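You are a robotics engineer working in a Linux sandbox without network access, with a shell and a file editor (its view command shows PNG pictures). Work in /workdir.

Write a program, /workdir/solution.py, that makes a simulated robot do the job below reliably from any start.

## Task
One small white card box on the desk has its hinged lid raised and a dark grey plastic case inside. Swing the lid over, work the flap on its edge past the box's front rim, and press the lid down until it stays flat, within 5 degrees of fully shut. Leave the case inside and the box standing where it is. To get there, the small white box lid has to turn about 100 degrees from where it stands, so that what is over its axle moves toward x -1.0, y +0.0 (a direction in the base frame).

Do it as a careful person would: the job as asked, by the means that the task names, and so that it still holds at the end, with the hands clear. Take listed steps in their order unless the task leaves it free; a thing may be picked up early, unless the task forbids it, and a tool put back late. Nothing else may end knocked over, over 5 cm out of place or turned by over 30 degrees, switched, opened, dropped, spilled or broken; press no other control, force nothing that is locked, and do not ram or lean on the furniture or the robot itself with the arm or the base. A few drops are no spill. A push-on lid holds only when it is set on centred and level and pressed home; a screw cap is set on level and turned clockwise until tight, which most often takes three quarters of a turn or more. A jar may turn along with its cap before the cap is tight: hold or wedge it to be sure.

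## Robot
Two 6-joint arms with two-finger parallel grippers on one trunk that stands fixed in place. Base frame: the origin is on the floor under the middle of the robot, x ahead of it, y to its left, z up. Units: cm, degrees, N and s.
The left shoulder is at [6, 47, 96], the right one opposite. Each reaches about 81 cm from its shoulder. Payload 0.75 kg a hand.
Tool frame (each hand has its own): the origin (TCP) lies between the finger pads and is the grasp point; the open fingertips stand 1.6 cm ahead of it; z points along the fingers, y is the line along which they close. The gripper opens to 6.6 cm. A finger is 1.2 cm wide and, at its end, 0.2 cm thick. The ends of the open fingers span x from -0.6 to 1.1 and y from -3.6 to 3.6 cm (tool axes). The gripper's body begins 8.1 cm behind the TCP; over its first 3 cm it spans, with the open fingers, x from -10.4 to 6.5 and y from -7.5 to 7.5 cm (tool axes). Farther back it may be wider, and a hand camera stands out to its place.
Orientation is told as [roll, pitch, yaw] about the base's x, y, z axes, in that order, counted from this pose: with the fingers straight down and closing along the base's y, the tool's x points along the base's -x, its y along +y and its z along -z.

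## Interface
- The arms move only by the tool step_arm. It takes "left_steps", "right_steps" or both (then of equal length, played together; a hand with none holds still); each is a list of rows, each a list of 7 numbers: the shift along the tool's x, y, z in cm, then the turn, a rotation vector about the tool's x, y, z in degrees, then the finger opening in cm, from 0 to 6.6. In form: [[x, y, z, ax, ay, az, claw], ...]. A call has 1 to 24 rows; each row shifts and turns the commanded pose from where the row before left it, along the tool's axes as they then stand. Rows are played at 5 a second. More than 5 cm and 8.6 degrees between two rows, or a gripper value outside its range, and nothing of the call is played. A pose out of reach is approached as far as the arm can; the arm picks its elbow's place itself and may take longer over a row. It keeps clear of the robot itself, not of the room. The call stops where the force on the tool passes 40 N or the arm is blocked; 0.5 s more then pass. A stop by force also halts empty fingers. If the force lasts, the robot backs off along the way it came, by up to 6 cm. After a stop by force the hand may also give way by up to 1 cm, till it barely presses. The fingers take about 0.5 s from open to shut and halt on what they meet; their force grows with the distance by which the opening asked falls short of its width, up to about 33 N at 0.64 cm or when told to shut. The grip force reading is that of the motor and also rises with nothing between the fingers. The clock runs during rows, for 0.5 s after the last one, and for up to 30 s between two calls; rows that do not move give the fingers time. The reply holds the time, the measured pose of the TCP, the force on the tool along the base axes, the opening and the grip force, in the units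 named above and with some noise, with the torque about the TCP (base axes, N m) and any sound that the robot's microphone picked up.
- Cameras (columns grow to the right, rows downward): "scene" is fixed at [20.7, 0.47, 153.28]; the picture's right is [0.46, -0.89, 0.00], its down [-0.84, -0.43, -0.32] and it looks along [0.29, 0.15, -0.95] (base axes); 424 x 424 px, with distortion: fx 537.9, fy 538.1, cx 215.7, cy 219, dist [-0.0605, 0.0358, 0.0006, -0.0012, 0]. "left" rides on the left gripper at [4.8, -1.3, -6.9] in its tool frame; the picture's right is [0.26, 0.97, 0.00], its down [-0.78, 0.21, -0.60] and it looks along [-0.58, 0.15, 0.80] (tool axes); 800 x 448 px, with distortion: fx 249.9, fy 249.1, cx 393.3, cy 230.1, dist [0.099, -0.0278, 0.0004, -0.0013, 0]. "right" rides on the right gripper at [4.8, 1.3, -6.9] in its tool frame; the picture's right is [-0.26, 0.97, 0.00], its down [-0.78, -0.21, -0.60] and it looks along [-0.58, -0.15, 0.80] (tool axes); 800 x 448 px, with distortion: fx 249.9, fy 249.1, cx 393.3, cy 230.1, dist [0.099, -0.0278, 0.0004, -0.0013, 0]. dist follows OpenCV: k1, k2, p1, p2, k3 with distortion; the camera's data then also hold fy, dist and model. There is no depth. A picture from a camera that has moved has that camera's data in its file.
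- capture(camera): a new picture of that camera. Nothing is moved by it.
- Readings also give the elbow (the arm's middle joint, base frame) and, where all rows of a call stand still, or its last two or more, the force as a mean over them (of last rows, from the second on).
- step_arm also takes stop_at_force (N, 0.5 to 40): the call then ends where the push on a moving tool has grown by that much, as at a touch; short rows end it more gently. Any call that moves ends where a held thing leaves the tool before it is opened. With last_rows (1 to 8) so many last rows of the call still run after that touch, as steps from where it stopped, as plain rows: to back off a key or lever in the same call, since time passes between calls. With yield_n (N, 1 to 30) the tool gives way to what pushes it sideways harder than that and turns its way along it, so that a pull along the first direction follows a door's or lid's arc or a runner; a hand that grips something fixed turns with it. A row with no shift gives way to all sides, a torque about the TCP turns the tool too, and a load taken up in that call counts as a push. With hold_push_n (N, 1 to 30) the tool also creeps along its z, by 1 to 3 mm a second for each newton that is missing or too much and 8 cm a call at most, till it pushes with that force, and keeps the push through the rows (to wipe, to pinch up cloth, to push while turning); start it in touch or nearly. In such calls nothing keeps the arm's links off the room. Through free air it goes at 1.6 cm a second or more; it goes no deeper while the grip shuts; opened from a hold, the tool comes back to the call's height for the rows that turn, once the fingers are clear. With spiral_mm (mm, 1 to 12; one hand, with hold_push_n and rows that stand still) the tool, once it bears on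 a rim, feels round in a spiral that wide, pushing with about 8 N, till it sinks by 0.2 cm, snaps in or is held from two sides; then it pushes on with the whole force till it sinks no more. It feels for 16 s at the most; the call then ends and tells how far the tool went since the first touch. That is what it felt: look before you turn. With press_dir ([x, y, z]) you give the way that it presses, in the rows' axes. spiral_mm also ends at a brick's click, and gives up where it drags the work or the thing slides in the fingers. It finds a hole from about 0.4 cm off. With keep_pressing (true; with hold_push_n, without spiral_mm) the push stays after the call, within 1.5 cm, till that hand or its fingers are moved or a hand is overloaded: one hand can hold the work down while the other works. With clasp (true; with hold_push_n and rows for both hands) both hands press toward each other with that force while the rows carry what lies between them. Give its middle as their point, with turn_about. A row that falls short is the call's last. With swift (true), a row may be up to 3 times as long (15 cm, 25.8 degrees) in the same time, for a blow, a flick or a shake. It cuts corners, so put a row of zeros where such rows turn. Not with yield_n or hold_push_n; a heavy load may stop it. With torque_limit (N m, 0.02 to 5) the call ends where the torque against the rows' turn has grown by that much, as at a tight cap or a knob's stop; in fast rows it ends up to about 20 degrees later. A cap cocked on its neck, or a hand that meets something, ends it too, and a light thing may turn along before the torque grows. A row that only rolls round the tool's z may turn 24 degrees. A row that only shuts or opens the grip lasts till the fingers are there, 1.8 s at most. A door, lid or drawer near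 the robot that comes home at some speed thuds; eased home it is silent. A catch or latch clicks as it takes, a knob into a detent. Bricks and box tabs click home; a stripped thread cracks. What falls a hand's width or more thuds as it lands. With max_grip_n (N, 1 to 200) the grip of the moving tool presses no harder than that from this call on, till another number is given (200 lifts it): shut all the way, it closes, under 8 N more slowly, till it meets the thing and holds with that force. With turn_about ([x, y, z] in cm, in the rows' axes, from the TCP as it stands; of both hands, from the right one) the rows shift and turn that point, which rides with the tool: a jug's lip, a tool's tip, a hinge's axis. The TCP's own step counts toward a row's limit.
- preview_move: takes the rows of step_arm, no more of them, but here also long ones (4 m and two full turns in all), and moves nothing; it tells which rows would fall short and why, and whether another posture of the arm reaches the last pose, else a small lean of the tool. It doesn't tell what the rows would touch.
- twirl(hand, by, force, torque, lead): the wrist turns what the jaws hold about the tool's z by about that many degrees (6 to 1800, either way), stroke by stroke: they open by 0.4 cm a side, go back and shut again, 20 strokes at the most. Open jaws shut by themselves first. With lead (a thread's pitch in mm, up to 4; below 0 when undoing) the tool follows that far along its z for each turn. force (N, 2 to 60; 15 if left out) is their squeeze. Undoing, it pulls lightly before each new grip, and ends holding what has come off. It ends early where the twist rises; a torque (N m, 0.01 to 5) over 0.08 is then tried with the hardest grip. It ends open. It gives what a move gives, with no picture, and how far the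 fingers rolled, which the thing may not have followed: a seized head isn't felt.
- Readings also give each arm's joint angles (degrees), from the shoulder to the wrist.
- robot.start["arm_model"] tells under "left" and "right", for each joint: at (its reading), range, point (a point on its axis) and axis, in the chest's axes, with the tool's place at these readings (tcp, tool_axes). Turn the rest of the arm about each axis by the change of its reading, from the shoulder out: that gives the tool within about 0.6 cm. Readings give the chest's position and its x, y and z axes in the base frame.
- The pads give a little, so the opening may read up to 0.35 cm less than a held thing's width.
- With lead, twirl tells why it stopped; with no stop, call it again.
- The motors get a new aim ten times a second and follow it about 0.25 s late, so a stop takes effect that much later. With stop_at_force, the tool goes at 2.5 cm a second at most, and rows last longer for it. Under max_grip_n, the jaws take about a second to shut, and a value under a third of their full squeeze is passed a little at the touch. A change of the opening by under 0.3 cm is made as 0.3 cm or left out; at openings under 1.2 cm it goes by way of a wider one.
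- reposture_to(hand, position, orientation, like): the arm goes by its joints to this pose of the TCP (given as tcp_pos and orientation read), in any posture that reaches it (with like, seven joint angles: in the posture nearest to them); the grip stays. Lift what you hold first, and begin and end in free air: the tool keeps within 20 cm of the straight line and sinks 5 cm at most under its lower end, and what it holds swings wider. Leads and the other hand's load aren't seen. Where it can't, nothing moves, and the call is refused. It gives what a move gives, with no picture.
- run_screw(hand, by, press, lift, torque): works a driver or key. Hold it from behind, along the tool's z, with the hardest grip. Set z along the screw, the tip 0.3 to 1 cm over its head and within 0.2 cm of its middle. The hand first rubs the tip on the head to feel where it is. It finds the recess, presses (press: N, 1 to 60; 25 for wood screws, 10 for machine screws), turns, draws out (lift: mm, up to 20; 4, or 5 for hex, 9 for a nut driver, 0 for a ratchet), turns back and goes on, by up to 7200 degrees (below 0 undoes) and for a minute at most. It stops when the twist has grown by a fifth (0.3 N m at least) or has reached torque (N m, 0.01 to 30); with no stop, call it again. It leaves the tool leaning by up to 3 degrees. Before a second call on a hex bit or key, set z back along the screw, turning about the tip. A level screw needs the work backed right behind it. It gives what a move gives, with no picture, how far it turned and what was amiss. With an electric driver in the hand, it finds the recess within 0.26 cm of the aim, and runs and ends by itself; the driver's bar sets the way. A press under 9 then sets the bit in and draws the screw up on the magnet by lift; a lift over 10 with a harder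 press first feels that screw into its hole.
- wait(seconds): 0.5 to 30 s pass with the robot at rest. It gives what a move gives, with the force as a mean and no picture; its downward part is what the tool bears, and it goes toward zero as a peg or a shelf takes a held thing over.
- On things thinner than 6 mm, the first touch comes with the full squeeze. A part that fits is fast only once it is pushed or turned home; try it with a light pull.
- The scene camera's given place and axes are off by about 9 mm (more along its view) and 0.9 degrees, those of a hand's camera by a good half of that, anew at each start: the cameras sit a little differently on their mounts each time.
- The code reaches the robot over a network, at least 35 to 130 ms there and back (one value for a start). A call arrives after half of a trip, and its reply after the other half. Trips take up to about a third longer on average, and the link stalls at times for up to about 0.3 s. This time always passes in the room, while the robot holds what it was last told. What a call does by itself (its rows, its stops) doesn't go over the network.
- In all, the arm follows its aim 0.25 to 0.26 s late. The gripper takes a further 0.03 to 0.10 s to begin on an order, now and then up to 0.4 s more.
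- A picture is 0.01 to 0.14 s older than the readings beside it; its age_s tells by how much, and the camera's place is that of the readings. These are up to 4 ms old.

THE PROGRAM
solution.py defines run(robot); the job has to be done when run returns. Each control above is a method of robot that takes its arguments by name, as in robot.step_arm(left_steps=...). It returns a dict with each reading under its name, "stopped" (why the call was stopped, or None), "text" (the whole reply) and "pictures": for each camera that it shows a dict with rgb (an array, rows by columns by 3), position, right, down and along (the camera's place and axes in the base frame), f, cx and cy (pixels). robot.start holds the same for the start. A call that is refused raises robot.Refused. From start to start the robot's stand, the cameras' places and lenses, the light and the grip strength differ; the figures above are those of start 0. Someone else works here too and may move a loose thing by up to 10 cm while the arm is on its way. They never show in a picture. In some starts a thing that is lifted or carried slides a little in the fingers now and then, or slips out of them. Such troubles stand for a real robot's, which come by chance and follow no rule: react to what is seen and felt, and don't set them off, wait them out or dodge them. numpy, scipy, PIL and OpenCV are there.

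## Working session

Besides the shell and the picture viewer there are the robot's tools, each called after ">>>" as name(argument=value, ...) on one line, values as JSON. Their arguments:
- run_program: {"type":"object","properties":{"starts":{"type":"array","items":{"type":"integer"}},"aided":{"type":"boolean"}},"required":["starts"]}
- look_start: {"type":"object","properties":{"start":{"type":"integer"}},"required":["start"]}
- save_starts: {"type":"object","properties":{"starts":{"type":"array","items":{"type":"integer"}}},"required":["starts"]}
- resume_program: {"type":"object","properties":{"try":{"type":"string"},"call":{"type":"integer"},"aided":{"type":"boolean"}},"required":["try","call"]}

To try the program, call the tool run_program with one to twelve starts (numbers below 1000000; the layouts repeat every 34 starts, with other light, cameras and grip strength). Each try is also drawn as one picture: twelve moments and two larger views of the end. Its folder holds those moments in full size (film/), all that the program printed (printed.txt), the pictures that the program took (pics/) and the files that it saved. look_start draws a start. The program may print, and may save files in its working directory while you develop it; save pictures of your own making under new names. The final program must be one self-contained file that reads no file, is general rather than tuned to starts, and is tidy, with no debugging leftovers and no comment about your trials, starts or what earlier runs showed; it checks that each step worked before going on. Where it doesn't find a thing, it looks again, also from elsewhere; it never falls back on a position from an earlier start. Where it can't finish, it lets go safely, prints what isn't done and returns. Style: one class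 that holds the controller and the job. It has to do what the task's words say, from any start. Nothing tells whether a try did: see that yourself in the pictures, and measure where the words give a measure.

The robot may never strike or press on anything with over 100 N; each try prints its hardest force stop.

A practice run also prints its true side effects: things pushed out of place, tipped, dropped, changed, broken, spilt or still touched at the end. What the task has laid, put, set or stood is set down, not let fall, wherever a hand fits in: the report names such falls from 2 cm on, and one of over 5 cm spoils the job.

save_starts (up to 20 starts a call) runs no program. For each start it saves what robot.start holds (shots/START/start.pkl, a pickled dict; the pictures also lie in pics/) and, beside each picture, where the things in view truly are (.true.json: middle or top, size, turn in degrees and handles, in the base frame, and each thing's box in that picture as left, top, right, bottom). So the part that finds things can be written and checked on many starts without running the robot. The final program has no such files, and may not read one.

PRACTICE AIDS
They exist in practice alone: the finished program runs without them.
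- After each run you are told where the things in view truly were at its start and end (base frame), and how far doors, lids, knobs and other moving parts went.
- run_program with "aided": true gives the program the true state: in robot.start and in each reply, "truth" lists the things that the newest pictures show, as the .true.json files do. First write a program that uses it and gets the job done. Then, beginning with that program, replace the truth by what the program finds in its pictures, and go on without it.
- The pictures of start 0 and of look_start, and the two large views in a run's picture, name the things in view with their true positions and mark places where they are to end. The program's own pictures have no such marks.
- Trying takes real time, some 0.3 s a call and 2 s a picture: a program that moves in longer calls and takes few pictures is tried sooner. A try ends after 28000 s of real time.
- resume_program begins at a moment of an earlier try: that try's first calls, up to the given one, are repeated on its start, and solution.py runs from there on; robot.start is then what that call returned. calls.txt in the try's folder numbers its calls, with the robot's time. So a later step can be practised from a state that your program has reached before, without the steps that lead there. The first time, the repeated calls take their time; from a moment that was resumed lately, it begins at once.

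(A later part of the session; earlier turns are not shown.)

```bash
cd /workdir; ls dev runs | head -100; cat dev/mk.sh; wc -l dev/s1.py dev/s2.py; cat dev/s1.py
```

```text
dev:
c1.py
ctl.py
dbg.py
dv.py
e1.py
e2.py
e3.py
e4.py
e5.py
e6.py
e7.py
e8.py
f1.py
f2.py
f3.py
f4.py
j1.py
j2.py
k1.py
kin.py
lib0.py
mk.sh
mont.py
plot.py
q1.py
r1.py
r2.py
r3.py
r4.py
rp.py
rp2.py
s1.py
s1_a.py
s1_b.py
s2.py
s2_b.py
s2_c.py
s2_d.py
s2_old.py
show.py
t1.py
tl.sh
v1.py
v2.py
vis.py
x1.py
x2.py
x3.py
x4.py
x5.py

runs:
002_start1
004_start0
005_start0
006_start0
007_start2
008_start2
008_start3
009_start2
010_start2
011_start0
012_start2
013_start2
014_start2
015_start0
015_start1
015_start2
015_start3
016_start0
016_start1
016_start3
017_start4
017_start5
017_start6
018_start6
018_start7
018_start8
019_start10
019_start8
019_start9
020_start11
020_start12
020_start13
#!/bin/bash
cd /workdir/dev; cat "$@" > /workdir/solution.py; python3 -m py_compile /workdir/solution.py
  351 dev/s1.py
  397 dev/s2.py
  748 total
"""Shut the small white card box: swing the lid over, tuck its flap in, press it flat.

The arms' readings are too coarse for a flap of one centimetre, so each hand steers by its own
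camera, which sees both its fingertips and the edges of the box. The box is lighter than the
flap is stiff, so the left hand backs it while the right hand folds the flap.

Lengths are in cm, angles in degrees. The box frame has its origin under the middle of the box,
x toward the hinge, y to the left and z up.
"""
import itertools
from types import SimpleNamespace

import cv2
import numpy as np
from scipy.spatial.transform import Rotation

HALF = np.array([3.1, 4.6, 1.292])      # half sizes of the tray
RIM = 2 * HALF[2]
CARD = 0.1                              # thickness of the card
HINGE = np.array([3.13, 0.0, 2.652])
LID_LENGTH = 6.2
FOLD = (5.886, -0.066)                  # the flap's fold, along the lid and above it
FLAP_LENGTH, FLAP_HALF = 1.08, 4.14
RAISED, RIM_LID = 100.0, 10.0           # the lid when raised, and when the folded flap meets the rim
SPLAYED, TUCKED = 36.6, -3.0            # the flap's lean out of square when free, and when inside
SPLAY_RANGE = (-20.0, 40.0)
OPEN = 6.6
DESK_COLOUR = np.array([225.0, 206, 180])

# Points of a finger in tool axes, y counted outward from its pad.
TIP = np.array([0.33, 0.0, 1.5])
CORNER = np.array([0.82, 0.0, 1.5])     # the tip's corner on the camera's side
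FINGER_EDGES = np.array([[[0.68, 0, 1.5], [-0.02, 0, 1.5]],
                         [[-0.21, 0.01, 1.36], [-1.34, 0.31, -2.0]],
                         [[0.84, 0.24, 1.41], [1.46, 1.39, -1.5]]])
FINGER_HULLS = (np.array([[0.82, 0, 1.5], [0.82, 0.2, 1.5], [-0.16, 0, 1.5], [-2.6, 0.63, -5.6],
                          [1.9, 0, -3.5], [1.85, 2.1, -3.3], [0, 2.4, -5.8]]),
                np.array([[1.8, 0.1, -3.1], [1.8, 2.4, -3.1], [2.5, 0.1, -4.4], [2.5, 2.7, -4.4],
                          [2.5, 0.1, -6.2], [2.5, 2.7, -6.2], [0, 2.4, -5.8], [0, 0.1, -5.8]]))


# ---------------------------------------------------------------- geometry

def turn(vector):
    return Rotation.from_rotvec(np.asarray(vector, float), degrees=True).as_matrix()


def turn_vector(matrix):
    return Rotation.from_matrix(matrix).as_rotvec(degrees=True)


def heading(matrix):
    return np.degrees(np.arctan2(matrix[1, 0] - matrix[0, 1], matrix[0, 0] + matrix[1, 1]))


def aim(yaw, dip, roll=0.0):
    """Tool axes for fingers that point along yaw and dip under the level; unrolled, the camera is below."""
    return turn([0, 0, yaw]) @ turn([0, 90 + dip, 0]) @ turn([0, 0, roll])


def on_lid(lid, along, above=0.0, y=0.0):
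    """The point that lies so far from the hinge along the lid and so far above it."""
    return HINGE + turn([0, lid, 0]) @ [-along, y, above]


def on_flap(lid, splay, down, out=0.0, y=0.0):
    """The point that lies so far down the flap from its fold and so far out from it."""
    return on_lid(lid, *FOLD, y) + turn([0, lid + splay, 0]) @ [-out, 0, -down]


# ---------------------------------------------------------------- pictures

def camera_axes(pic):
    return Rotation.from_matrix(np.c_[pic["right"], pic["down"], pic["along"]]).as_matrix()


def project(pic, points):
    """Pixels of points given in the camera's axes."""
    z = np.maximum(points[..., 2], 1e-3)
    x, y = points[..., 0] / z, points[..., 1] / z
    r2 = np.minimum(x * x + y * y, 3.5)
    k1, k2, p1, p2, k3 = pic["dist"]
    gain = 1 + r2 * (k1 + r2 * (k2 + r2 * k3))
    return np.stack([pic["cx"] + pic["f"] * (x * gain + 2 * p1 * x * y + p2 * (r2 + 2 * x * x)),
                     pic["cy"] + pic["fy"] * (y * gain + p1 * (r2 + 2 * y * y) + 2 * p2 * x * y)], -1)


def blurred(pic, sigma):
    """The picture, smoothed, with its brightness and colour cast evened out by the desk's colour."""
    colours = pic["rgb"][::4, ::4].reshape(-1, 3)
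    light = colours[np.argsort(colours.sum(1))][int(0.72 * len(colours)):int(0.88 * len(colours))]
    gain = DESK_COLOUR / np.maximum(np.median(light, axis=0), 30)
    return cv2.GaussianBlur((pic["rgb"] * gain).astype(np.float32), (0, 0), sigma)


def sample(image, pixels):
    flat = np.clip(pixels, -9, 9999).reshape(-1, pixels.shape[-2], 2).astype(np.float32)
    return cv2.remap(image, flat, None, cv2.INTER_LINEAR).reshape(*pixels.shape[:-1], -1)


def clear_view(pic):
    view = np.zeros(pic["rgb"].shape[:2], np.float32)
    view[5:-5, 5:-5] = 1
    return view


def coolness(colour):
    return (colour[..., 2] - colour[..., 0]) / (colour[..., 2] + colour[..., 0] + 20)


def finger_step(inner, outer):
    """How much a pair of colours looks like a dark finger before a lighter ground, 0 to 1."""
    a, b = inner.mean(-1), outer.mean(-1)
    return np.clip(4 * (b - a) / (b + a + 40) - 0.3, 0, 1) * np.clip((b - 80) / 40, 0, 1) * (a < 150)


def card_step(inner, outer):
    """How much a pair of colours looks like white card before a darker or warmer ground, 0 to 1."""
    a, b = inner.mean(-1), outer.mean(-1)
    step = np.hypot(8 * np.maximum(coolness(inner) - coolness(outer), 0),
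                    6 * np.maximum(a - b, 0) / (a + b + 40))
    return np.tanh(step) * np.clip((a - 50) / 50, 0, 1) * np.clip((coolness(inner) + 0.14) / 0.08, 0, 1)


def edge_normals(see, points, along, outward):
    """Pixels of edge points, and the edges' outward normals in the picture."""
    pixels = see(points)
    normals = (see(points + 0.01 * along) - pixels)[:, ::-1] * [-1, 1]
    normals /= np.linalg.norm(normals, axis=1, keepdims=True) + 1e-12
    side = (normals * (see(points + 0.01 * outward) - pixels)).sum(1, keepdims=True)
    return pixels, normals * np.sign(side)


def nearest_edges(image, pixels, normals, reach, step):
    """Where the picture's edges cross the normals, and how strong they are."""
    offsets = np.arange(-reach - 2, reach + 2.01, 0.5)
    across, along = pixels[:, None] + offsets[None, :, None] * normals[:, None], normals[:, None, ::-1] * [-1, 1]
    colours = np.mean([sample(image, across + k * along) for k in (-2, 0, 2)], axis=0)
    slope = np.linalg.norm(colours[:, 5:-3] - colours[:, 3:-5], axis=-1)
    offsets = offsets[4:-4]
    peak = np.zeros(slope.shape, bool)
    peak[:, 1:-1] = (slope[:, 1:-1] >= slope[:, :-2]) & (slope[:, 1:-1] > slope[:, 2:])
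    strength = step(colours[:, :-8], colours[:, 8:]) * np.tanh(slope / 12) * peak
    best = np.clip((strength * np.exp(-(offsets / reach) ** 2)).argmax(1), 1, len(offsets) - 2)
    rows = np.arange(len(pixels))
    a, b, c = slope[rows, best - 1], slope[rows, best], slope[rows, best + 1]
    found = offsets[best] + 0.5 * np.clip(0.5 * (a - c) / np.minimum(a - 2 * b + c, -1e-6), -1, 1)
    return pixels + found[:, None] * normals, strength[rows, best]


def adjust(model, x, prior, spread, targets, normals, weights, scale):
    """Robust least squares: the parameters that bring the model's pixels onto the edges, and the misses."""
    def misses(x):
        return ((model(x) - targets) * normals).sum(1)

    for _ in range(3):
        miss = misses(x)
        jac = np.stack([(misses(x + 1e-3 * e) - miss) / 1e-3 for e in np.eye(len(x))], 1)
        w = weights / (1 + (miss / scale) ** 2) ** 2 / scale ** 2
        x = x - np.linalg.solve(jac.T @ (jac * w[:, None]) + np.diag(spread ** -2.0),
                                jac.T @ (w * miss) + (x - prior) / spread ** 2)
    return x, misses(x)


# ---------------------------------------------------------------- the fingers in their camera

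def finger_point(point, side, width):
    return point * [1, side, 1] + [0, side * width / 2, 0]


def fit_fingers(pic, eye, axes, width):
    """The camera's place and axes in the tool frame, from the open fingers' outline; None if it is unclear."""
    points, along, outward, labels = [], [], [], []
    for label, (side, (k, count)) in enumerate(itertools.product((-1, 1), enumerate((8, 20, 20)))):
        ends = finger_point(FINGER_EDGES[k], side, width)
        points.append(np.linspace(*ends, count))
        along.append(np.tile(ends[1] - ends[0], (count, 1)))
        outward.append(points[-1] - finger_point(np.array([0.3, 0.2, -1.0]), side, width))
        labels += [label] * count
    points, along, outward = np.vstack(points), np.vstack(along), np.vstack(outward)

    def see(x, p=points):
        return project(pic, (p - eye - x[:3]) @ turn(x[3:]) @ axes)

    x, spread = np.zeros(6), np.full(6, 0.5)
    normals = edge_normals(lambda p: see(x, p), points, along, outward)[1]
    shifts = np.array(list(itertools.product(np.arange(-1.4, 1.41, 0.14), repeat=3)))
    pixels, image = project(pic, (points - eye - shifts[:, None]) @ axes), blurred(pic, 1.5)
    score = finger_step(sample(image, pixels - 3 * normals), sample(image, pixels + 3 * normals))
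    x[:3] = shifts[score.sum(1).argmax()]
    image = blurred(pic, 0.7)
    for reach in (8, 6, 4, 3):
        pixels, normals = edge_normals(lambda p: see(x, p), points, along, outward)
        targets, strength = nearest_edges(image, pixels, normals, reach, finger_step)
        x, miss = adjust(see, x, np.zeros(6), spread, targets, normals, 3 * strength, reach / 3)
    hits = np.bincount(labels, (np.abs(miss) < 1) & (strength > 0.2)).reshape(2, 3)
    fit_fingers.dbg = hits
    if (hits < [4, 6, 10]).any():
        return None
    return eye + x[:3], turn(x[3:]) @ axes


def view_past_fingers(pic, eye, axes, width):
    view = clear_view(pic)
    for side, hull in itertools.product((-1, 1), FINGER_HULLS):
        corners = (finger_point(hull, side, width) - eye) @ axes
        points = np.vstack([np.linspace(a, b, 12) for a, b in itertools.combinations(corners, 2)])
        outline = project(pic, points[points[:, 2] > 0.35 * np.linalg.norm(points, axis=1)])
        cv2.fillConvexPoly(view, cv2.convexHull(outline.round().astype(np.int32)), 0)
    return cv2.erode(view, np.ones((7, 7), np.uint8))


# ---------------------------------------------------------------- the box in a camera

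def box_parts(lid, splay):
    """Middle, axes and half sizes of the tray, the lid and the flap."""
    return [(np.array([0, 0, HALF[2]]), np.eye(3), HALF),
            (on_lid(lid, LID_LENGTH / 2), turn([0, lid, 0]), np.array([LID_LENGTH / 2, HALF[1], 0.06])),
            (on_flap(lid, splay, FLAP_LENGTH / 2), turn([0, lid + splay, 0]),
             np.array([0.06, FLAP_HALF, FLAP_LENGTH / 2]))]


def ray_entry(part, eye, points):
    """At what share of the way to each point the line of sight enters a part, and across which axis."""
    middle, axes, half = part
    origin, ray = (eye - middle) @ axes, (points - eye) @ axes + 1e-9
    first, second = (-half - origin) / ray, (half - origin) / ray
    near = np.minimum(first, second)
    hit = (near.max(1) < np.maximum(first, second).min(1)) & (near.max(1) > 0)
    return np.where(hit, near.max(1), np.inf), near.argmax(1)


def box_edges(eye, lid, splay):
    """Points on the edges at which the eye sees card before something else."""
    parts, found = box_parts(lid, splay), []
    for index, (middle, axes, half) in enumerate(parts):
        local_eye = (eye - middle) @ axes
        if index == 0:      # The back wall lies in shadow, so the card seems to end before it.
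            local_eye[0] = min(local_eye[0], half[0] - CARD)
        for k, sign_a, sign_b in itertools.product(range(3), (-1, 1), (-1, 1)):
            a, b, count = (k + 1) % 3, (k + 2) % 3, int(2 * half[k] / 0.22)
            if count < 2:
                continue
            local = np.zeros((count, 3))
            local[:, k] = ((np.arange(count) + 0.5) / count * 2 - 1) * half[k]
            local[:, a], local[:, b] = sign_a * half[a], sign_b * half[b]
            # A rim stands out against the dark inside, unless the wall's inner face shows.
            rim = (index == 0 and k != 2 and local[0, 2] > 0 and local_eye[2] > half[2]
                   and half[1 - k] - local_eye[1 - k] * np.sign(local[0, 1 - k]) < 0.3 * (local_eye[2] - half[2]))
            outline = (sign_a * local_eye[a] > half[a]) != (sign_b * local_eye[b] > half[b])
            at_hinge = k == 1 and local[0, 0] > 0 and (lid > 45 if index == 1 else index == 0 and local[0, 2] > 0)
            if at_hinge or not (rim or outline):
                continue
            away = local @ axes.T
            if rim:
                away = np.zeros((count, 3))
                away[:, 1 - k] = -np.sign(local[0, 1 - k])
                local = local + CARD * away
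            points = middle + local @ axes.T
            outward = np.cross(axes[:, k], points - eye)
            outward *= (np.sign((outward * away).sum(1)) / np.linalg.norm(outward, axis=1))[:, None]
            shown = np.ones(count, bool)
            for other in {0, 1, 2} - {index}:
                shown &= ray_entry(parts[other], eye, points)[0] > 1 - 0.12 / np.linalg.norm(eye - middle)
                beside, face = ray_entry(parts[other], eye, points + 0.1 * outward)
                shown &= np.isinf(beside) | ((other == 0) & (face == 2))
            found.append(np.c_[np.full(count, index), local, np.tile(axes[:, k], (count, 1)), outward][shown])
    found = np.vstack(found)
    return SimpleNamespace(part=found[:, 0].astype(int), local=found[:, 1:4], along=found[:, 4:7],
                           outward=found[:, 7:])


def edge_points(edges, lid, splay):
    middles, axes, _ = (np.array(v)[edges.part] for v in zip(*box_parts(lid, splay)))
    return middles + np.einsum("nij,nj->ni", axes, edges.local)


def fit_box(pic, view, guesses, spread, search):
    """Lay the box's edges on a picture.

    Each guess is (eye, axes, lid, splay), with the camera in the box frame; the one that suits
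    best when shifted by up to `search` pixels is refined. `spread` is the doubt in the box's
    shift, its turn, the lid and the splay.
    """
    gap = 2.5 + search / 35
    steps = np.arange(-int(search / gap * 1.3), int(search / gap * 1.3) + 1) * gap / 1.3
    shifts = np.array(list(itertools.product(steps, steps)))
    image, best = blurred(pic, gap / 2), (-np.inf,)
    for guess in guesses:
        eye, axes, lid, splay = guess
        edges = box_edges(eye, lid, splay)
        pixels, normals = edge_normals(lambda p: project(pic, (p - eye) @ axes),
                                       edge_points(edges, lid, splay), edges.along, edges.outward)
        tried, across = pixels[::2] + shifts[:, None], gap * normals[::2]
        score = card_step(sample(image, tried - across), sample(image, tried + across)) - 0.3
        score = (score * sample(view, tried)[..., 0]).sum(1) - 2 * (shifts ** 2).sum(1) / search ** 2
        if score.max() > best[0]:
            best = score.max(), guess, edges, pixels + shifts[score.argmax()], normals
    _, (eye, axes, lid, splay), edges, targets, normals = best

    def camera(x):
        return turn(x[3:6]) @ eye + x[:3], turn(x[3:6]) @ axes

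    def see(x, points=None):
        place, frame = camera(x)
        return project(pic, ((edge_points(edges, x[6], x[7]) if points is None else points) - place) @ frame)

    prior, spread = np.r_[np.zeros(6), lid, splay], np.array(spread, float)
    x = adjust(see, prior, prior, spread * np.r_[np.ones(6), 0.01, 0.01], targets, normals,
               sample(view, targets)[:, 0] * 100 + 1, 60.0)[0]
    image = blurred(pic, 0.7)
    for reach in (10, 8, 6, 5, 4, 3):
        edges = box_edges(camera(x)[0], x[6], x[7])
        pixels, normals = edge_normals(lambda p: see(x, p), edge_points(edges, x[6], x[7]),
                                       edges.along, edges.outward)
        targets, strength = nearest_edges(image, pixels, normals, reach, card_step)
        shown = sample(view, pixels)[:, 0] * sample(view, targets)[:, 0] > 0.5
        x, miss = adjust(see, x, prior, spread, targets, normals, strength * shown, reach / 3)
        x[7] = np.clip(x[7], *SPLAY_RANGE)
    hit = (np.abs(miss) < 1) & (strength > 0.2) & shown
    place, frame = camera(x)
    return SimpleNamespace(eye=place, axes=frame, lid=x[6], splay=x[7],
                           hits=np.bincount(edges.part, hit, 3), shown=np.bincount(edges.part, shown, 3),
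                           dbg=(pixels, shown, hit))


def open_trays(pic):
    """Place and heading, in the base frame, of each dark oblong that could be the open tray seen from above."""
    image, found = blurred(pic, 0.6), []
    matrix = np.array([[pic["f"], 0, pic["cx"]], [0, pic["fy"], pic["cy"]], [0, 0, 1]])
    for limit in (130, 105, 155, 80):
        dark = ((image.mean(-1) < limit) & (coolness(image) > -0.06)).astype(np.uint8)
        dark = cv2.morphologyEx(dark, cv2.MORPH_OPEN, np.ones((5, 5), np.uint8))
        for outline in cv2.findContours(dark, cv2.RETR_EXTERNAL, cv2.CHAIN_APPROX_NONE)[0]:
            if cv2.contourArea(outline) < 250:
                continue
            rays = cv2.undistortPoints(outline.astype(float), matrix, np.asarray(pic["dist"], float))[:, 0]
            rays = np.c_[rays, np.ones(len(rays))] @ camera_axes(pic).T
            if rays[:, 2].max() > -0.3:
                continue
            flat = (rays[:, :2] / -rays[:, 2:]).astype(np.float32)
            middle, size, angle = cv2.minAreaRect(flat)
            yaw = (angle + (90 if size[0] > size[1] else 0) + 90) % 180 - 90
            drop = np.sqrt(8.6 * 5.5 / (size[0] * size[1]))
            place = pic["position"] + drop * np.r_[middle, -1] - [0, 0, RIM]
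            if (1.25 < max(size) / min(size) < 2.1 and cv2.contourArea(flat) > 0.75 * size[0] * size[1]
                    and 20 < place[0] < 75 and abs(place[1]) < 40 and 50 < place[2] < 92
                    and all(np.linalg.norm(place[:2] - other[:2]) > 3 for other, _ in found)):
                found.append((place, yaw))
    return found
```

```bash
cd /workdir; cat dev/s2.py
```

```text
# ---------------------------------------------------------------- the controller and the job

class BoxCloser:
    """Both arms, what they know of the box, and the job. A step that fails raises RuntimeError."""

    BACKER = aim(-96, 48, 13)            # left fingers: from the left, down at the box
    TUCKER = aim(35, 48, -90)           # right fingers: from the front, one above the other
    TUCK_WIDTH = 1.1
    TUCK_Y = 3.3                        # the flap is pushed nearly in line with the backing finger
    TUCK_LID = 19.0
    LEARNING = np.array([0.3, 0.6, 0.3, 0, 0.3, 0])
    NAIL = finger_point(CORNER, 1, TUCK_WIDTH)      # the corner of the lower right finger that works the flap
    LIDS = (0, 4, 9, 14, 19, 25, 33, 42, 52, 63, 75, 87, 100, 112)

    def __init__(self, robot):
        self.robot, self.reading = robot, robot.start
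        self.left, self.right = self.make_hand("left"), self.make_hand("right")
        self.left.post, self.left.stance = np.array([-1.0, 10, 7]), self.BACKER
        self.right.post, self.right.stance = np.array([-8, -3.5, 6.5]), self.TUCKER
        self.left.perch, self.left.gaze = np.array([1.0, 16, 12]), aim(-80, 66)
        self.right.perch, self.right.gaze = np.array([-9.0, -3, 12]), aim(25, 66, -90)
        self.place, self.yaw, self.lid, self.splay = None, 0.0, RAISED, SPLAYED

    # ------------------------------------------------------------ arms

    def make_hand(self, name):
        start = self.robot.start
        model, pic = start["arm_model"][name], start["pictures"][name]
        free = [i for i, (low, high) in enumerate(model["range"]) if high > low]
        chest, base = np.array(start["chest axes"]).T, np.array(start["chest position"])
        axes = np.array(model["axis"])[free] @ chest.T
        hand = SimpleNamespace(
            name=name, free=free, zero=np.array(model["at"])[free], limits=np.array(model["range"])[free],
            pivots=np.array(model["point"])[free] @ chest.T + base,
            pins=axes / np.linalg.norm(axes, axis=1, keepdims=True), tcp=chest @ model["tcp"] + base,
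            tool=Rotation.from_matrix(chest @ np.array(model["tool_axes"]).T).as_matrix(),
            lag_up=np.array([-0.17, -0.55, -0.65, 0, 0.05, 0]), lag_down=np.array([0.1, 2.0, 0.35, 0, 0.45, 0]),
            sense=np.ones(6),
            width=float(np.clip(start[name + "_gripper_width"], 0, 6.6)), calibrated=False,
            origin=np.zeros(3), frame=np.eye(3), skew=np.eye(3))
        tcp, hand.attitude = hand.order = self.read_pose(hand)
        hand.home, hand.order_joints = hand.order, self.joints(hand)
        hand.goal = hand.order_joints
        hand.eye, hand.camera = (pic["position"] - tcp) @ hand.attitude, hand.attitude.T @ camera_axes(pic)
        return hand

    def read_pose(self, hand):
        angles = Rotation.from_euler("xyz", self.reading[hand.name + "_orientation"], degrees=True)
        return np.array(self.reading[hand.name + "_tcp_pos"], float), angles.as_matrix() @ np.diag([-1.0, 1, -1])

    def joints(self, hand):
        return self.inverse(hand, *self.read_pose(hand),
                            np.array(self.reading[hand.name + "_joint angles"])[hand.free])[0]

    @staticmethod
    def forward(hand, joints):
        """TCP, tool axes and Jacobian at the given joint angles."""
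        spin, shift, pivots, pins = np.eye(3), np.zeros(3), [], []
        for pivot, pin, angle in zip(hand.pivots, hand.pins, joints - hand.zero):
            pivots.append(spin @ pivot + shift)
            pins.append(spin @ pin)
            step = turn(pins[-1] * angle)
            spin, shift = step @ spin, step @ (shift - pivots[-1]) + pivots[-1]
        tcp = spin @ hand.tcp + shift
        return tcp, spin @ hand.tool, np.vstack([np.radians(np.cross(pins, tcp - np.array(pivots))).T,
                                                 np.transpose(pins)])

    def inverse(self, hand, tcp, axes, joints):
        """The nearest joint angles for a pose, and whether they reach it."""
        for _ in range(40):
            at, frame, jac = self.forward(hand, joints)
            error = np.r_[tcp - at, turn_vector(axes @ frame.T)]
            if np.abs(error).max() < 1e-3:
                break
            step = np.linalg.solve(jac.T @ jac + 1e-4 * np.eye(6), jac.T @ error)
            joints = np.clip(joints + step * min(1, 15 / np.abs(step).max()), *hand.limits.T)
        return joints, np.abs(error).max() < 0.05

    def plan(self, hand, joints, tips, attitude, pace):
        """Joint angles along each straight leg of the fingertips' way."""
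        tcp, axes, _ = self.forward(hand, joints)
        tip, legs = tcp + axes @ TIP, []
        for goal in tips:
            twist = turn_vector(axes.T @ attitude)
            count = int(max(np.linalg.norm(goal - tip) / pace, np.linalg.norm(twist) / 6)) + 1
            legs.append([])
            for share in np.arange(1, count + 1) / count:
                frame = axes @ turn(twist * share)
                joints, reached = self.inverse(hand, tip + (goal - tip) * share - frame @ TIP, frame, joints)
                if not reached:
                    raise RuntimeError(f"the {hand.name} hand does not reach its place")
                legs[-1].append(joints)
            tip, axes = goal, attitude
        return legs

    def travel(self, hand, tips, attitude, pace, touching=False):
        """Take the fingertips through places in the base frame, as the arm reads them, `pace` cm a row.

        Each joint trails its order by its friction, so the order leads by what was last seen of that,
        and the slack is taken up before a joint turns back. A move in touch keeps the push it has.
        """
        joints = start = hand.goal if touching else self.joints(hand)
        rows = []
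        for leg in self.plan(hand, joints, tips, attitude, pace):
            for k, angles in enumerate(leg):
                turned = (leg[min(k + 3, len(leg) - 1)] - joints) * hand.sense < (-0.25 if touching else -0.1)
                hand.sense = np.where(turned, -hand.sense, hand.sense)
                lag = np.where(hand.sense > 0, hand.lag_up, hand.lag_down)
                if turned[1:3].any() and pace <= 1:
                    for _ in range(2):
                        rows += self.rows_to(hand, np.where(turned, joints - lag, hand.order_joints))
                moves = turned | ((angles - joints) * hand.sense > 0)
                joints = np.where(moves, angles, joints)
                rows += self.rows_to(hand, np.where(moves, joints - lag, hand.order_joints))
        hand.attitude, hand.goal = attitude, joints
        for first in range(0, len(rows), 24):
            self.reading = self.robot.step_arm(**{hand.name + "_steps": rows[first:first + 24]})
            if self.reading["stopped"]:
                hand.order = self.read_pose(hand)
                hand.order_joints = hand.goal = self.joints(hand)
                raise RuntimeError(f"the {hand.name} arm was stopped ({self.reading['stopped']})")
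        if not touching:
            seen = self.joints(hand) - hand.order_joints
            for lag, side in ((hand.lag_up, 1), (hand.lag_down, -1)):
                lag += ((hand.sense == side) & (joints != start)) * self.LEARNING * np.clip(seen - lag, -0.6, 0.6)

    def rows_to(self, hand, joints):
        """The rows that take a hand's order on to the pose of these joint angles."""
        (start, frame), (tcp, axes, _) = hand.order, self.forward(hand, joints)
        hand.order, hand.order_joints = (tcp, axes), joints
        twist = turn_vector(frame.T @ axes)
        count = int(max(np.linalg.norm(tcp - start) / 4.8, np.linalg.norm(twist) / 8.4)) + 1
        return [np.r_[(tcp - start) @ frame @ turn(twist * k / count) / count, twist / count, hand.width].tolist()
                for k in range(count)]

    def where(self, hand, point=TIP):
        """A point of the hand, and the hand's axes, in the box frame."""
        tcp, axes = self.read_pose(hand)
        true_axes = hand.skew.T @ axes
        return (tcp + axes @ TIP - hand.origin) @ hand.frame + true_axes @ (point - TIP), true_axes

    def move(self, hand, *places, axes=None, point=TIP, pace=1.0, touching=False):
        """Take a point of the hand through places in the box frame."""
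        attitude = hand.attitude if axes is None else hand.skew @ axes
        offset = hand.skew.T @ attitude @ (point - TIP)
        tips = [hand.origin + hand.frame @ (place - offset) for place in places]
        self.travel(hand, tips, attitude, pace, touching)

    def set_width(self, hand, width):
        hand.width = width
        self.reading = self.robot.step_arm(**{hand.name + "_steps": [[0.0] * 6 + [width]] * 2})

    def withdraw(self, hand):
        """Draw a hand back along its fingers and take it to where it started."""
        tcp, axes = self.read_pose(hand)
        home, attitude = hand.home
        if np.linalg.norm(tcp - home) > 3:
            self.travel(hand, [tcp + axes @ (TIP - [0, 0, 5])], axes, 1)
            self.travel(hand, [home + attitude @ TIP], attitude, 3)
        self.set_width(hand, OPEN)

    # ------------------------------------------------------------ looking

    def capture(self, camera):
        return self.robot.capture(camera=camera)["pictures"][camera]

    def find_box(self):
        """Place the box roughly from the scene camera. Tells whether it was seen."""
        pic, best = self.capture("scene"), None
        for place, yaw in open_trays(pic):
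            frame = turn([0, 0, yaw])
            fit = SimpleNamespace(eye=(pic["position"] - place) @ frame, axes=frame.T @ camera_axes(pic))
            for _ in range(2):
                fit = fit_box(pic, clear_view(pic), [(fit.eye, fit.axes, RAISED, SPLAYED)],
                              [2, 2, 4, 1, 1, 5, 8, 1], 8)
            fit.share = fit.hits.sum() / max(fit.shown.sum(), 200)
            if fit.share > 0.6 and (best is None or fit.share > best.share):
                best = fit
        if best is None:
            return False
        frame = camera_axes(pic) @ best.axes.T
        self.place, self.yaw = pic["position"] - frame @ best.eye, heading(frame)
        for hand in (self.left, self.right):
            hand.origin, hand.frame = self.place, turn([0, 0, self.yaw])
            hand.skew = hand.frame
        return True

    def calibrate(self, hand):
        """Find how the camera sits to the open fingers. They stay dark while the desk passes behind them."""
        lightest = self.robot.start["pictures"][hand.name]["rgb"]
        for roll, shift in ((0, [0, 0, 0]), (25, [0, 3, 1]), (-25, [0, -2, 2]), (50, [2, 4, 2]), (-50, [2, 0, 3])):
            self.move(hand, hand.perch + shift, axes=hand.gaze @ turn([0, 0, roll]), pace=3)
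            pic = self.capture(hand.name)
            lightest = np.maximum(lightest, pic["rgb"])
            mount = fit_fingers({**pic, "rgb": lightest}, hand.eye, hand.camera,
                                self.reading[hand.name + "_gripper_width"])
            if mount:
                (hand.eye, hand.camera), hand.calibrated = mount, True
                return
        raise RuntimeError(f"the {hand.name} camera does not show its fingertips clearly")

    def sight(self, hand):
        """A hand's picture, the part of it that the fingers leave free, and the camera in the box frame."""
        pic, width = self.capture(hand.name), self.reading[hand.name + "_gripper_width"]
        eye, axes = self.where(hand, hand.eye)
        return pic, view_past_fingers(pic, hand.eye, hand.camera, width), eye, axes @ hand.camera

    def glance(self, hand, lids=None, splays=None, afresh=False):
        """Measure where the hand is from the box, and how lid and flap stand. Tells whether the box showed."""
        pic, view, eye, axes = self.sight(hand)
        states = list(itertools.product(lids or [self.lid], splays or [self.splay]))
        if afresh:
            fits = []
            for scale in (0.88, 0.96, 1.04, 1.12):
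                guesses = [(eye * scale, turn(eye / np.linalg.norm(eye) * roll) @ axes, *state)
                           for roll in (-5, 0, 5) for state in states]
                fit = self.fit(pic, view, guesses, [3, 3, 3, 8, 8, 8, 4, 3], 80)
                fits.append(self.fit(pic, view, [(fit.eye, fit.axes, fit.lid, fit.splay)],
                                     [1, 1, 1, 4, 4, 4, 4, 3], 10))
            fit = max(fits, key=lambda fit: (3 * fit.hits - fit.shown).sum())
        else:
            fit = self.fit(pic, view, [(eye, axes, *state) for state in states],
                           [0.4, 0.4, 0.4, 0.5, 0.5, 2, 3, 5], 16)
        self.lastfit = fit
        if fit.hits[0] < 20 or max(fit.hits[0] / fit.shown[0], fit.hits.sum() / fit.shown.sum() - 0.1) < 0.5:
            return False
        true_axes = fit.axes @ hand.camera.T
        tcp, axes = self.read_pose(hand)
        hand.skew = axes @ true_axes.T
        hand.frame = turn([0, 0, np.clip(self.yaw, heading(hand.skew) - 7, heading(hand.skew) + 7)])
        hand.origin = tcp + axes @ TIP - hand.frame @ (fit.eye - true_axes @ (hand.eye - TIP))
        if hand is self.right:
            self.lid, self.splay = fit.lid, fit.splay
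        return True

    fit = staticmethod(fit_box)

    def look(self, hand, lids=None, splays=None):
        if not (self.glance(hand, lids, splays) or self.glance(hand, lids, splays, afresh=True)):
            raise RuntimeError(f"the {hand.name} camera lost sight of the box")

    # ------------------------------------------------------------ the job

    def take_posts(self):
        """Bring both hands up to the box and let each measure it."""
        if not self.find_box() and self.place is None:
            raise RuntimeError("the box was not found")
        for hand in (self.right, self.left):
            if hand.calibrated:
                self.move(hand, hand.perch, axes=hand.gaze, pace=3)
            else:
                self.calibrate(hand)
        for hand in (self.right, self.left):
            self.move(hand, hand.post + [0, 0, 5], axes=hand.stance, pace=2)
            self.lock(hand)
            self.move(hand, hand.post, axes=hand.stance)

    def lock(self, hand):
        if not (self.glance(hand, afresh=True) or self.glance(hand, self.LIDS, afresh=True)):
            raise RuntimeError(f"the {hand.name} camera does not show the box where it was")

    def survey(self):
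        """From the posts, find how the box, its lid and its flap stand."""
        self.lock(self.right)
        self.look(self.right, self.LIDS)
        self.lock(self.left)
        self.splay = SPLAYED if self.lid > RIM_LID + 1 or self.flap_sticks_out() else TUCKED

    def flap_sticks_out(self):
        """Look along the box's front with the left camera: a flap that is outside shows against the desk."""
        self.move(self.left, [-4.3, 9.5, 6.5])
        pic, view, eye, axes = self.sight(self.left)
        inside, outside = (self.fit(pic, view, [(eye, axes, self.lid, splay)], [0.3, 0.3, 0.3, 0.5, 0.5, 2, 1, 1], 10)
                           for splay in (TUCKED, SPLAYED))
        print('[',*[(f.hits.astype(int).tolist(),f.shown.astype(int).tolist()) for f in (inside,outside)],']',end=' ')
        return outside.hits.sum() > inside.hits.sum()

    def swing_lid(self):
        """Swing the lid over with the left fingertips, till the flap hangs a little above the rim."""
        hand, start = self.left, self.lid + 20
        self.move(hand, on_lid(start, 5.2, 0.3, 8.5), point=CORNER, axes=hand.stance, pace=2)
        self.look(hand)
        self.move(hand, on_lid(start, 5.6, 0.3, 6.5), on_lid(start, 5.6, 0.3, 3), point=CORNER)
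        arc = [on_lid(lid, 5.2, 0.3, 3) for lid in np.arange(35, max(start - 5, 36), 5)[::-1]]
        self.move(hand, *arc, point=CORNER, pace=0.5)
        self.look(self.right, self.LIDS)
        for _ in range(6):
            if self.lid < self.TUCK_LID + 2:
                self.move(hand, self.where(hand)[0] + [0, 0.8, 1.5])
                return
            goal = self.lid - 0.85 * (self.lid - self.TUCK_LID)
            self.move(hand, self.where(hand)[0] + on_lid(goal, 5.2) - on_lid(self.lid, 5.2), pace=0.25)
            self.look(self.right, list(np.arange(goal - 6, self.lid + 3, 3)))
        raise RuntimeError("the lid did not swing over")

    def back_box(self):
        """Ease the left fingertips against the box's back, at its left end, till the right camera sees it stir."""
        hand = self.left
        self.move(hand, [3.5, 7, 6.5], axes=hand.stance, pace=1.5)
        self.look(hand)
        self.move(hand, [4.5, 6, 1.9], [4.4, 3.6, 1.9])
        before = self.far_corner()
        for x in np.arange(4.0, 3.0, -0.17):
            self.move(hand, [x, 3.6, 1.9], pace=0.15, touching=True)
            if (self.far_corner() - before)[0] < -0.06:
                return
        raise RuntimeError("the left fingers did not meet the box's back")

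    def far_corner(self):
        """Where the right camera sees the box's rear left corner, in the base frame."""
        hand = self.right
        self.look(hand)
        tcp, axes = self.read_pose(hand)
        return tcp + axes @ TIP + hand.skew @ (HALF - self.where(hand)[0])

    def push_flap(self, lid, along, above, splays):
        """One short push with the lower right fingertip, and a look at what it did."""
        self.move(self.right, on_lid(lid, along, above, self.TUCK_Y), point=self.NAIL, pace=0.08, touching=True)
        self.look(self.right, [lid + change for change in (1.5, 0, -1.5, -3, -4.5)], splays)

    def tuck_flap(self):
        """Take the lid's edge between the right fingertips: the lower one folds the flap past square,
        the upper one keeps the lid from jumping up, and then brings it down with the flap behind the rim."""
        hand = self.right
        self.move(hand, [-5.5, 0.5, 5.5], point=self.NAIL, axes=hand.stance)
        self.look(hand, [self.lid + change for change in (-4, -2, 0, 2)], [SPLAYED])
        lid = self.lid
        for along, y in ((7.6, -0.7), (6.7, -0.15)):
            self.move(hand, on_lid(lid, along, -0.45, self.TUCK_Y + y), point=self.NAIL, pace=0.5)
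            self.look(hand)
        self.push_flap(lid, 6.05, -0.45, [15, 22, 29, 36])
        if lid < 15:
            for lid in np.linspace(lid, 17, 4):
                self.push_flap(lid, 5.85, -0.4, [6, 14, 22, 30])
        for along in np.arange(5.7, 5.2, -0.1):
            self.push_flap(18, along, -0.5, [-18, -10, -2, 6, 14])
            if self.splay < -12:
                break
        self.push_flap(13.5, along + 0.05, -0.5, [-18, -12, -6])
        self.move(hand, *(on_lid(lid, along, -0.5, self.TUCK_Y) for lid, along in ((8.5, along + 0.05), (6.5, 5.75))),
                  point=self.NAIL, pace=0.08, touching=True)
        self.move(hand, [-3.05, self.TUCK_Y, 2.95], [-3.9, self.TUCK_Y - 0.4, 3.6], point=self.NAIL, pace=0.15,
                  touching=True)
        self.move(self.left, self.where(self.left)[0] + [0.5, 1, 1], [4.3, 8, 5], pace=1.5)

    def press_lid(self):
        """Ease the lid down with the right fingertip."""
        hand = self.right
        self.move(hand, [-4, 1, 5], [-2.3, 0.5, 4.4], point=self.NAIL, axes=hand.stance)
        self.look(hand)
        self.move(hand, [-2.3, 0.5, 3.3], point=self.NAIL, pace=0.15, touching=True)
        for z in (3.05, 2.85, 2.7, 2.55):
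            self.move(hand, [-2.3, 0.5, z], point=self.NAIL, pace=0.04, touching=True)
            self.look(hand, [0, 1.5, 3, 4.5])
            if self.lid < 1.2:
                break
        self.move(hand, [-2.6, 0.4, 4.2], point=self.NAIL, pace=0.3)

    def return_to_posts(self):
        self.move(self.right, self.right.post, pace=1.5)
        self.move(self.left, self.left.post, pace=1.5)
        self.set_width(self.left, OPEN)

    def shut_box(self):
        self.take_posts()
        for attempt in itertools.count():
            self.survey()
            if self.lid < 2.2 and self.splay < 15:
                return
            if attempt == 5:
                raise RuntimeError("the lid does not stay shut with its flap inside")
            self.set_width(self.right, self.TUCK_WIDTH)
            if self.splay < 15:
                self.press_lid()
            else:
                self.set_width(self.left, 0.0)
                if self.lid > self.TUCK_LID + 5:
                    self.swing_lid()
                self.back_box()
                self.tuck_flap()
            self.return_to_posts()

    def run(self):
        for _ in range(3):
            try:
                self.shut_box()
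                trouble = None
            except (RuntimeError, self.robot.Refused) as error:
                trouble = error
                print(f"Drawing back: {error}.")
            for hand in (self.right, self.left):
                self.withdraw(hand)
            if trouble is None:
                print(f"The box is shut: its flap is inside and its lid within {abs(self.lid):.1f} degrees of flat.")
                return
        print(f"Not done: the box is not known to be shut, as {trouble}.")
```

```bash
cd /workdir; cat dev/t1.py dev/dbg.py dev/x3.py dev/dv.py dev/tl.sh dev/show.py; ls runs/020_start12 runs/020_start12/pics shots/12
```

```text
exec(open('/workdir/dev/s1.py').read()); exec(open('/workdir/dev/dv.py').read())
import time
for n in range(34):
    st=pickle.load(open(f'/workdir/shots/{n}/start.pkl','rb')); T=things(json.load(open(f'/workdir/shots/{n}/pics/000_scene.true.json')))
    c=np.array(T['small white box']['centre'])-[0,0,1.25]
    for cam in ('scene','left','right'):
      pic=st['pictures'][cam]; t=time.time()
      for p,yaw in open_trays(pic):
        Q=turn([0,0,yaw]); f=fit_box(pic,clear_view(pic),[(Q.T@(pic['position']-p),Q.T@camera_axes(pic),RAISED,SPLAYED)],[2,2,4,1,1,5,8,1],8)
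        Q=camera_axes(pic)@f.axes.T; o=pic['position']-Q@f.eye
        print(n,cam,(p-c).round(1),round(yaw),'->',(o-c).round(1),round(heading(Q),1),round(f.lid),f.hits,f.shown,round(f.hits.sum()/f.shown.sum(),2),round(time.time()-t,2))


class Dbg(BoxCloser):
    n=0; T={}; SAVE=True
    def capture(self,camera):
        d=self.robot.capture(camera=camera); self.T=things(d.get('truth')); self.cam=camera
        return d['pictures'][camera]
    def fit(self,*a):
        f=fit_box(*a); self.n+=1; self.lastfit=f
        if self.SAVE:
            pickle.dump(({k:v for k,v in a[0].items()},a[1]>0.5,*a[2:],{k:v for k,v in self.T.items() if 'white' in k},self.cam,self.stage),open(f'fit_{self.n:03d}.pkl','wb'))
            cv2.imwrite(f'fit_{self.n:03d}.jpg',draw(a[0],f,1,a[1]))
        return f
    def tell(self):
        T=self.T; b=T.get('small white box',{});l=T.get('small white box lid',{});f=T.get('small white box tuck flap',{})
        return f"TRUE {b.get('centre')} {b.get('yaw')} lid {l.get('now')} splay {-f.get('now',np.nan)}" if T else ''
    def out(self,*a):
        with open('log.txt','a') as f: print(*a,file=f)
    def find_box(self):
        r=super().find_box(); self.out('scene',r,None if self.place is None else self.place.round(1),round(self.yaw,1),self.tell()); return r
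    def glance(self,hand,*a,**k):
        pt=self.NAIL if hand is self.right else TIP
        p0=self.where(hand,pt)[0]; r=super().glance(hand,*a,**k); f=self.lastfit; p=self.where(hand,pt)[0]
        d=(p-on_lid(f.lid,*FOLD,p[1]))@turn([0,f.lid+f.splay,0])
        self.out(f"  #{self.n} {hand.name[0]}",'ok ' if r else 'BAD',f"lid {f.lid:.1f} sp {f.splay:.0f}",f.hits.astype(int),f.shown.astype(int),'at',p.round(2),'d',(p-p0).round(2),'s %.2f o %.2f'%(-d[2],-d[0]) if abs(d[0])<1 and hand is self.right else '','skew',turn_vector(hand.skew).round(1),self.tell())
        return r
    def travel(self,hand,*a,**k):
        j0=self.joints(hand); up,dn=hand.lag_up.copy(),hand.lag_down.copy()
        r=super().travel(hand,*a,**k)
        with open('joints.jsonl','a') as f: print(json.dumps(dict(h=hand.name,t=self.reading['t'],j0=j0.tolist(),j=self.joints(hand).tolist(),o=hand.order_joints.tolist(),up=up.tolist(),dn=dn.tolist(),stage=self.stage)),file=f)
        return r
    def move(self,hand,*places,point=TIP,**k):
        r=super().move(hand,*places,point=point,**k)
        snd=[l for l in self.reading['text'].split('\n') if any(w in l.lower() for w in('sound','heard','click','micro'))]
        self.out(f"t={self.reading['t']:.1f} {hand.name[0]} ->",np.round(places[-1],2),'err',(self.where(hand,point)[0]-places[-1]).round(2),self.reading['stopped'] or '',snd or '',('L',self.where(self.left)[0].round(2)) if self.stage=='tuck_flap' else '')
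        return r
    def far_corner(self):
        r=super().far_corner(); self.out('corner',r.round(3)); return r
    stage=''
def _wrap(name):
    def f(self,*a,**k):
        self.stage=name; self.out('==',name); r=getattr(BoxCloser,name)(self,*a,**k)
        if name in('tuck_flap','survey','lift_lid','swing_lid'): print(name[:5],'' if r is None else r,f'{self.lid:.1f}/{self.splay:.0f}',self.T and '(%s/%s)'%(self.T.get('small white box lid',{}).get('now'),self.T.get('small white box tuck flap',{}).get('now')) or '',end='; ')
        return r
    setattr(Dbg,name,f)
for _n in 'take_posts survey swing_lid back_box tuck_flap press_lid return_to_posts withdraw'.split(): _wrap(_n)

def run(robot):
    Dbg(robot).run()
import pickle, json
def draw(pic,fit,s=2,view=None):
    im=pic['rgb'][...,::-1].copy()
    if view is not None: im[cv2.morphologyEx(view,cv2.MORPH_GRADIENT,np.ones((2,2)))>0]=(255,255,0)
    im=cv2.resize(im,None,fx=s,fy=s,interpolation=cv2.INTER_CUBIC)
    if fit is not None:
      for p,ok,g in zip(*fit.dbg):
        if np.abs(p).max()<3000: cv2.circle(im,tuple(np.round((p+0.5)*s-0.5).astype(int)),1,(0,200,0) if g else (0,0,255) if ok else (255,0,255),-1)
    return im
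def loadpic(f):
    p=json.load(open(f.replace('.png','.json'))); p={k:np.array(v) if isinstance(v,list) else v for k,v in p.items()}
    p['rgb']=cv2.imread(f)[...,::-1].copy(); return p
def grid(ims,c,out='/tmp/m.png'):
    ims=list(ims)
    while len(ims)%c: ims.append(ims[0]*0)
    cv2.imwrite(out,np.vstack([np.hstack(ims[i:i+c]) for i in range(0,len(ims),c)]))
def things(t):
    if t is None: return {}
    if isinstance(t,dict): t=t.get('things',t)
    return {a['name']:a for a in t}
#!/bin/bash
for d in "$@"; do echo "## $d"; awk '/== tuck_flap/{p=1} /== return_to/{p=0} p' /workdir/runs/$d/log.txt | sed -e 's/\] \[[ 0-9]*\] at/] at/' -e 's/ d \[[^]]*\]//' -e 's/skew \[[^]]*\]//' -e 's/  */ /g' | cut -c1-150; done
import pickle,glob,sys,os
exec(open(os.environ.get('S1','/workdir/dev/s1.py')).read()); exec(open('/workdir/dev/dv.py').read())
np.set_printoptions(precision=2,suppress=True,linewidth=220)
ims=[]
for a in sys.argv[1:]:
    run,st,n=a.split(':'); f=f'runs/{int(run):03d}_start{st}/fit_{int(n):03d}.pkl'
    pic,view,g,sp,se,T,cam,stage=pickle.load(open(f,'rb'))[:8]; view=view.astype(np.float32)
    r=fit_box(pic,view,g,sp,se)
    print(a,stage,'lid %.1f splay %.0f'%(r.lid,r.splay),r.hits,r.shown,'true',T.get('small white box lid',{}).get('now'),T.get('small white box tuck flap',{}).get('now'))
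    im=draw(pic,r,2,view); x0=int(np.clip(np.median(r.dbg[0][:,0])*2-400,0,800)); im=im[:600,x0:x0+800].copy(); cv2.putText(im,a,(5,20),0,0.7,(0,255,255),2); ims.append(im)
grid(ims,2)
runs/020_start12:
calls.txt
film
film.png
log.txt
pics
printed.txt
solution.py

runs/020_start12/pics:
000_left.json
000_left.png
000_right.json
000_right.png
000_scene.json
000_scene.png
001_scene.json
001_scene.png
004_scene.json
004_scene.png
007_scene.json
007_scene.png

shots/12:
pics
start.pkl
```

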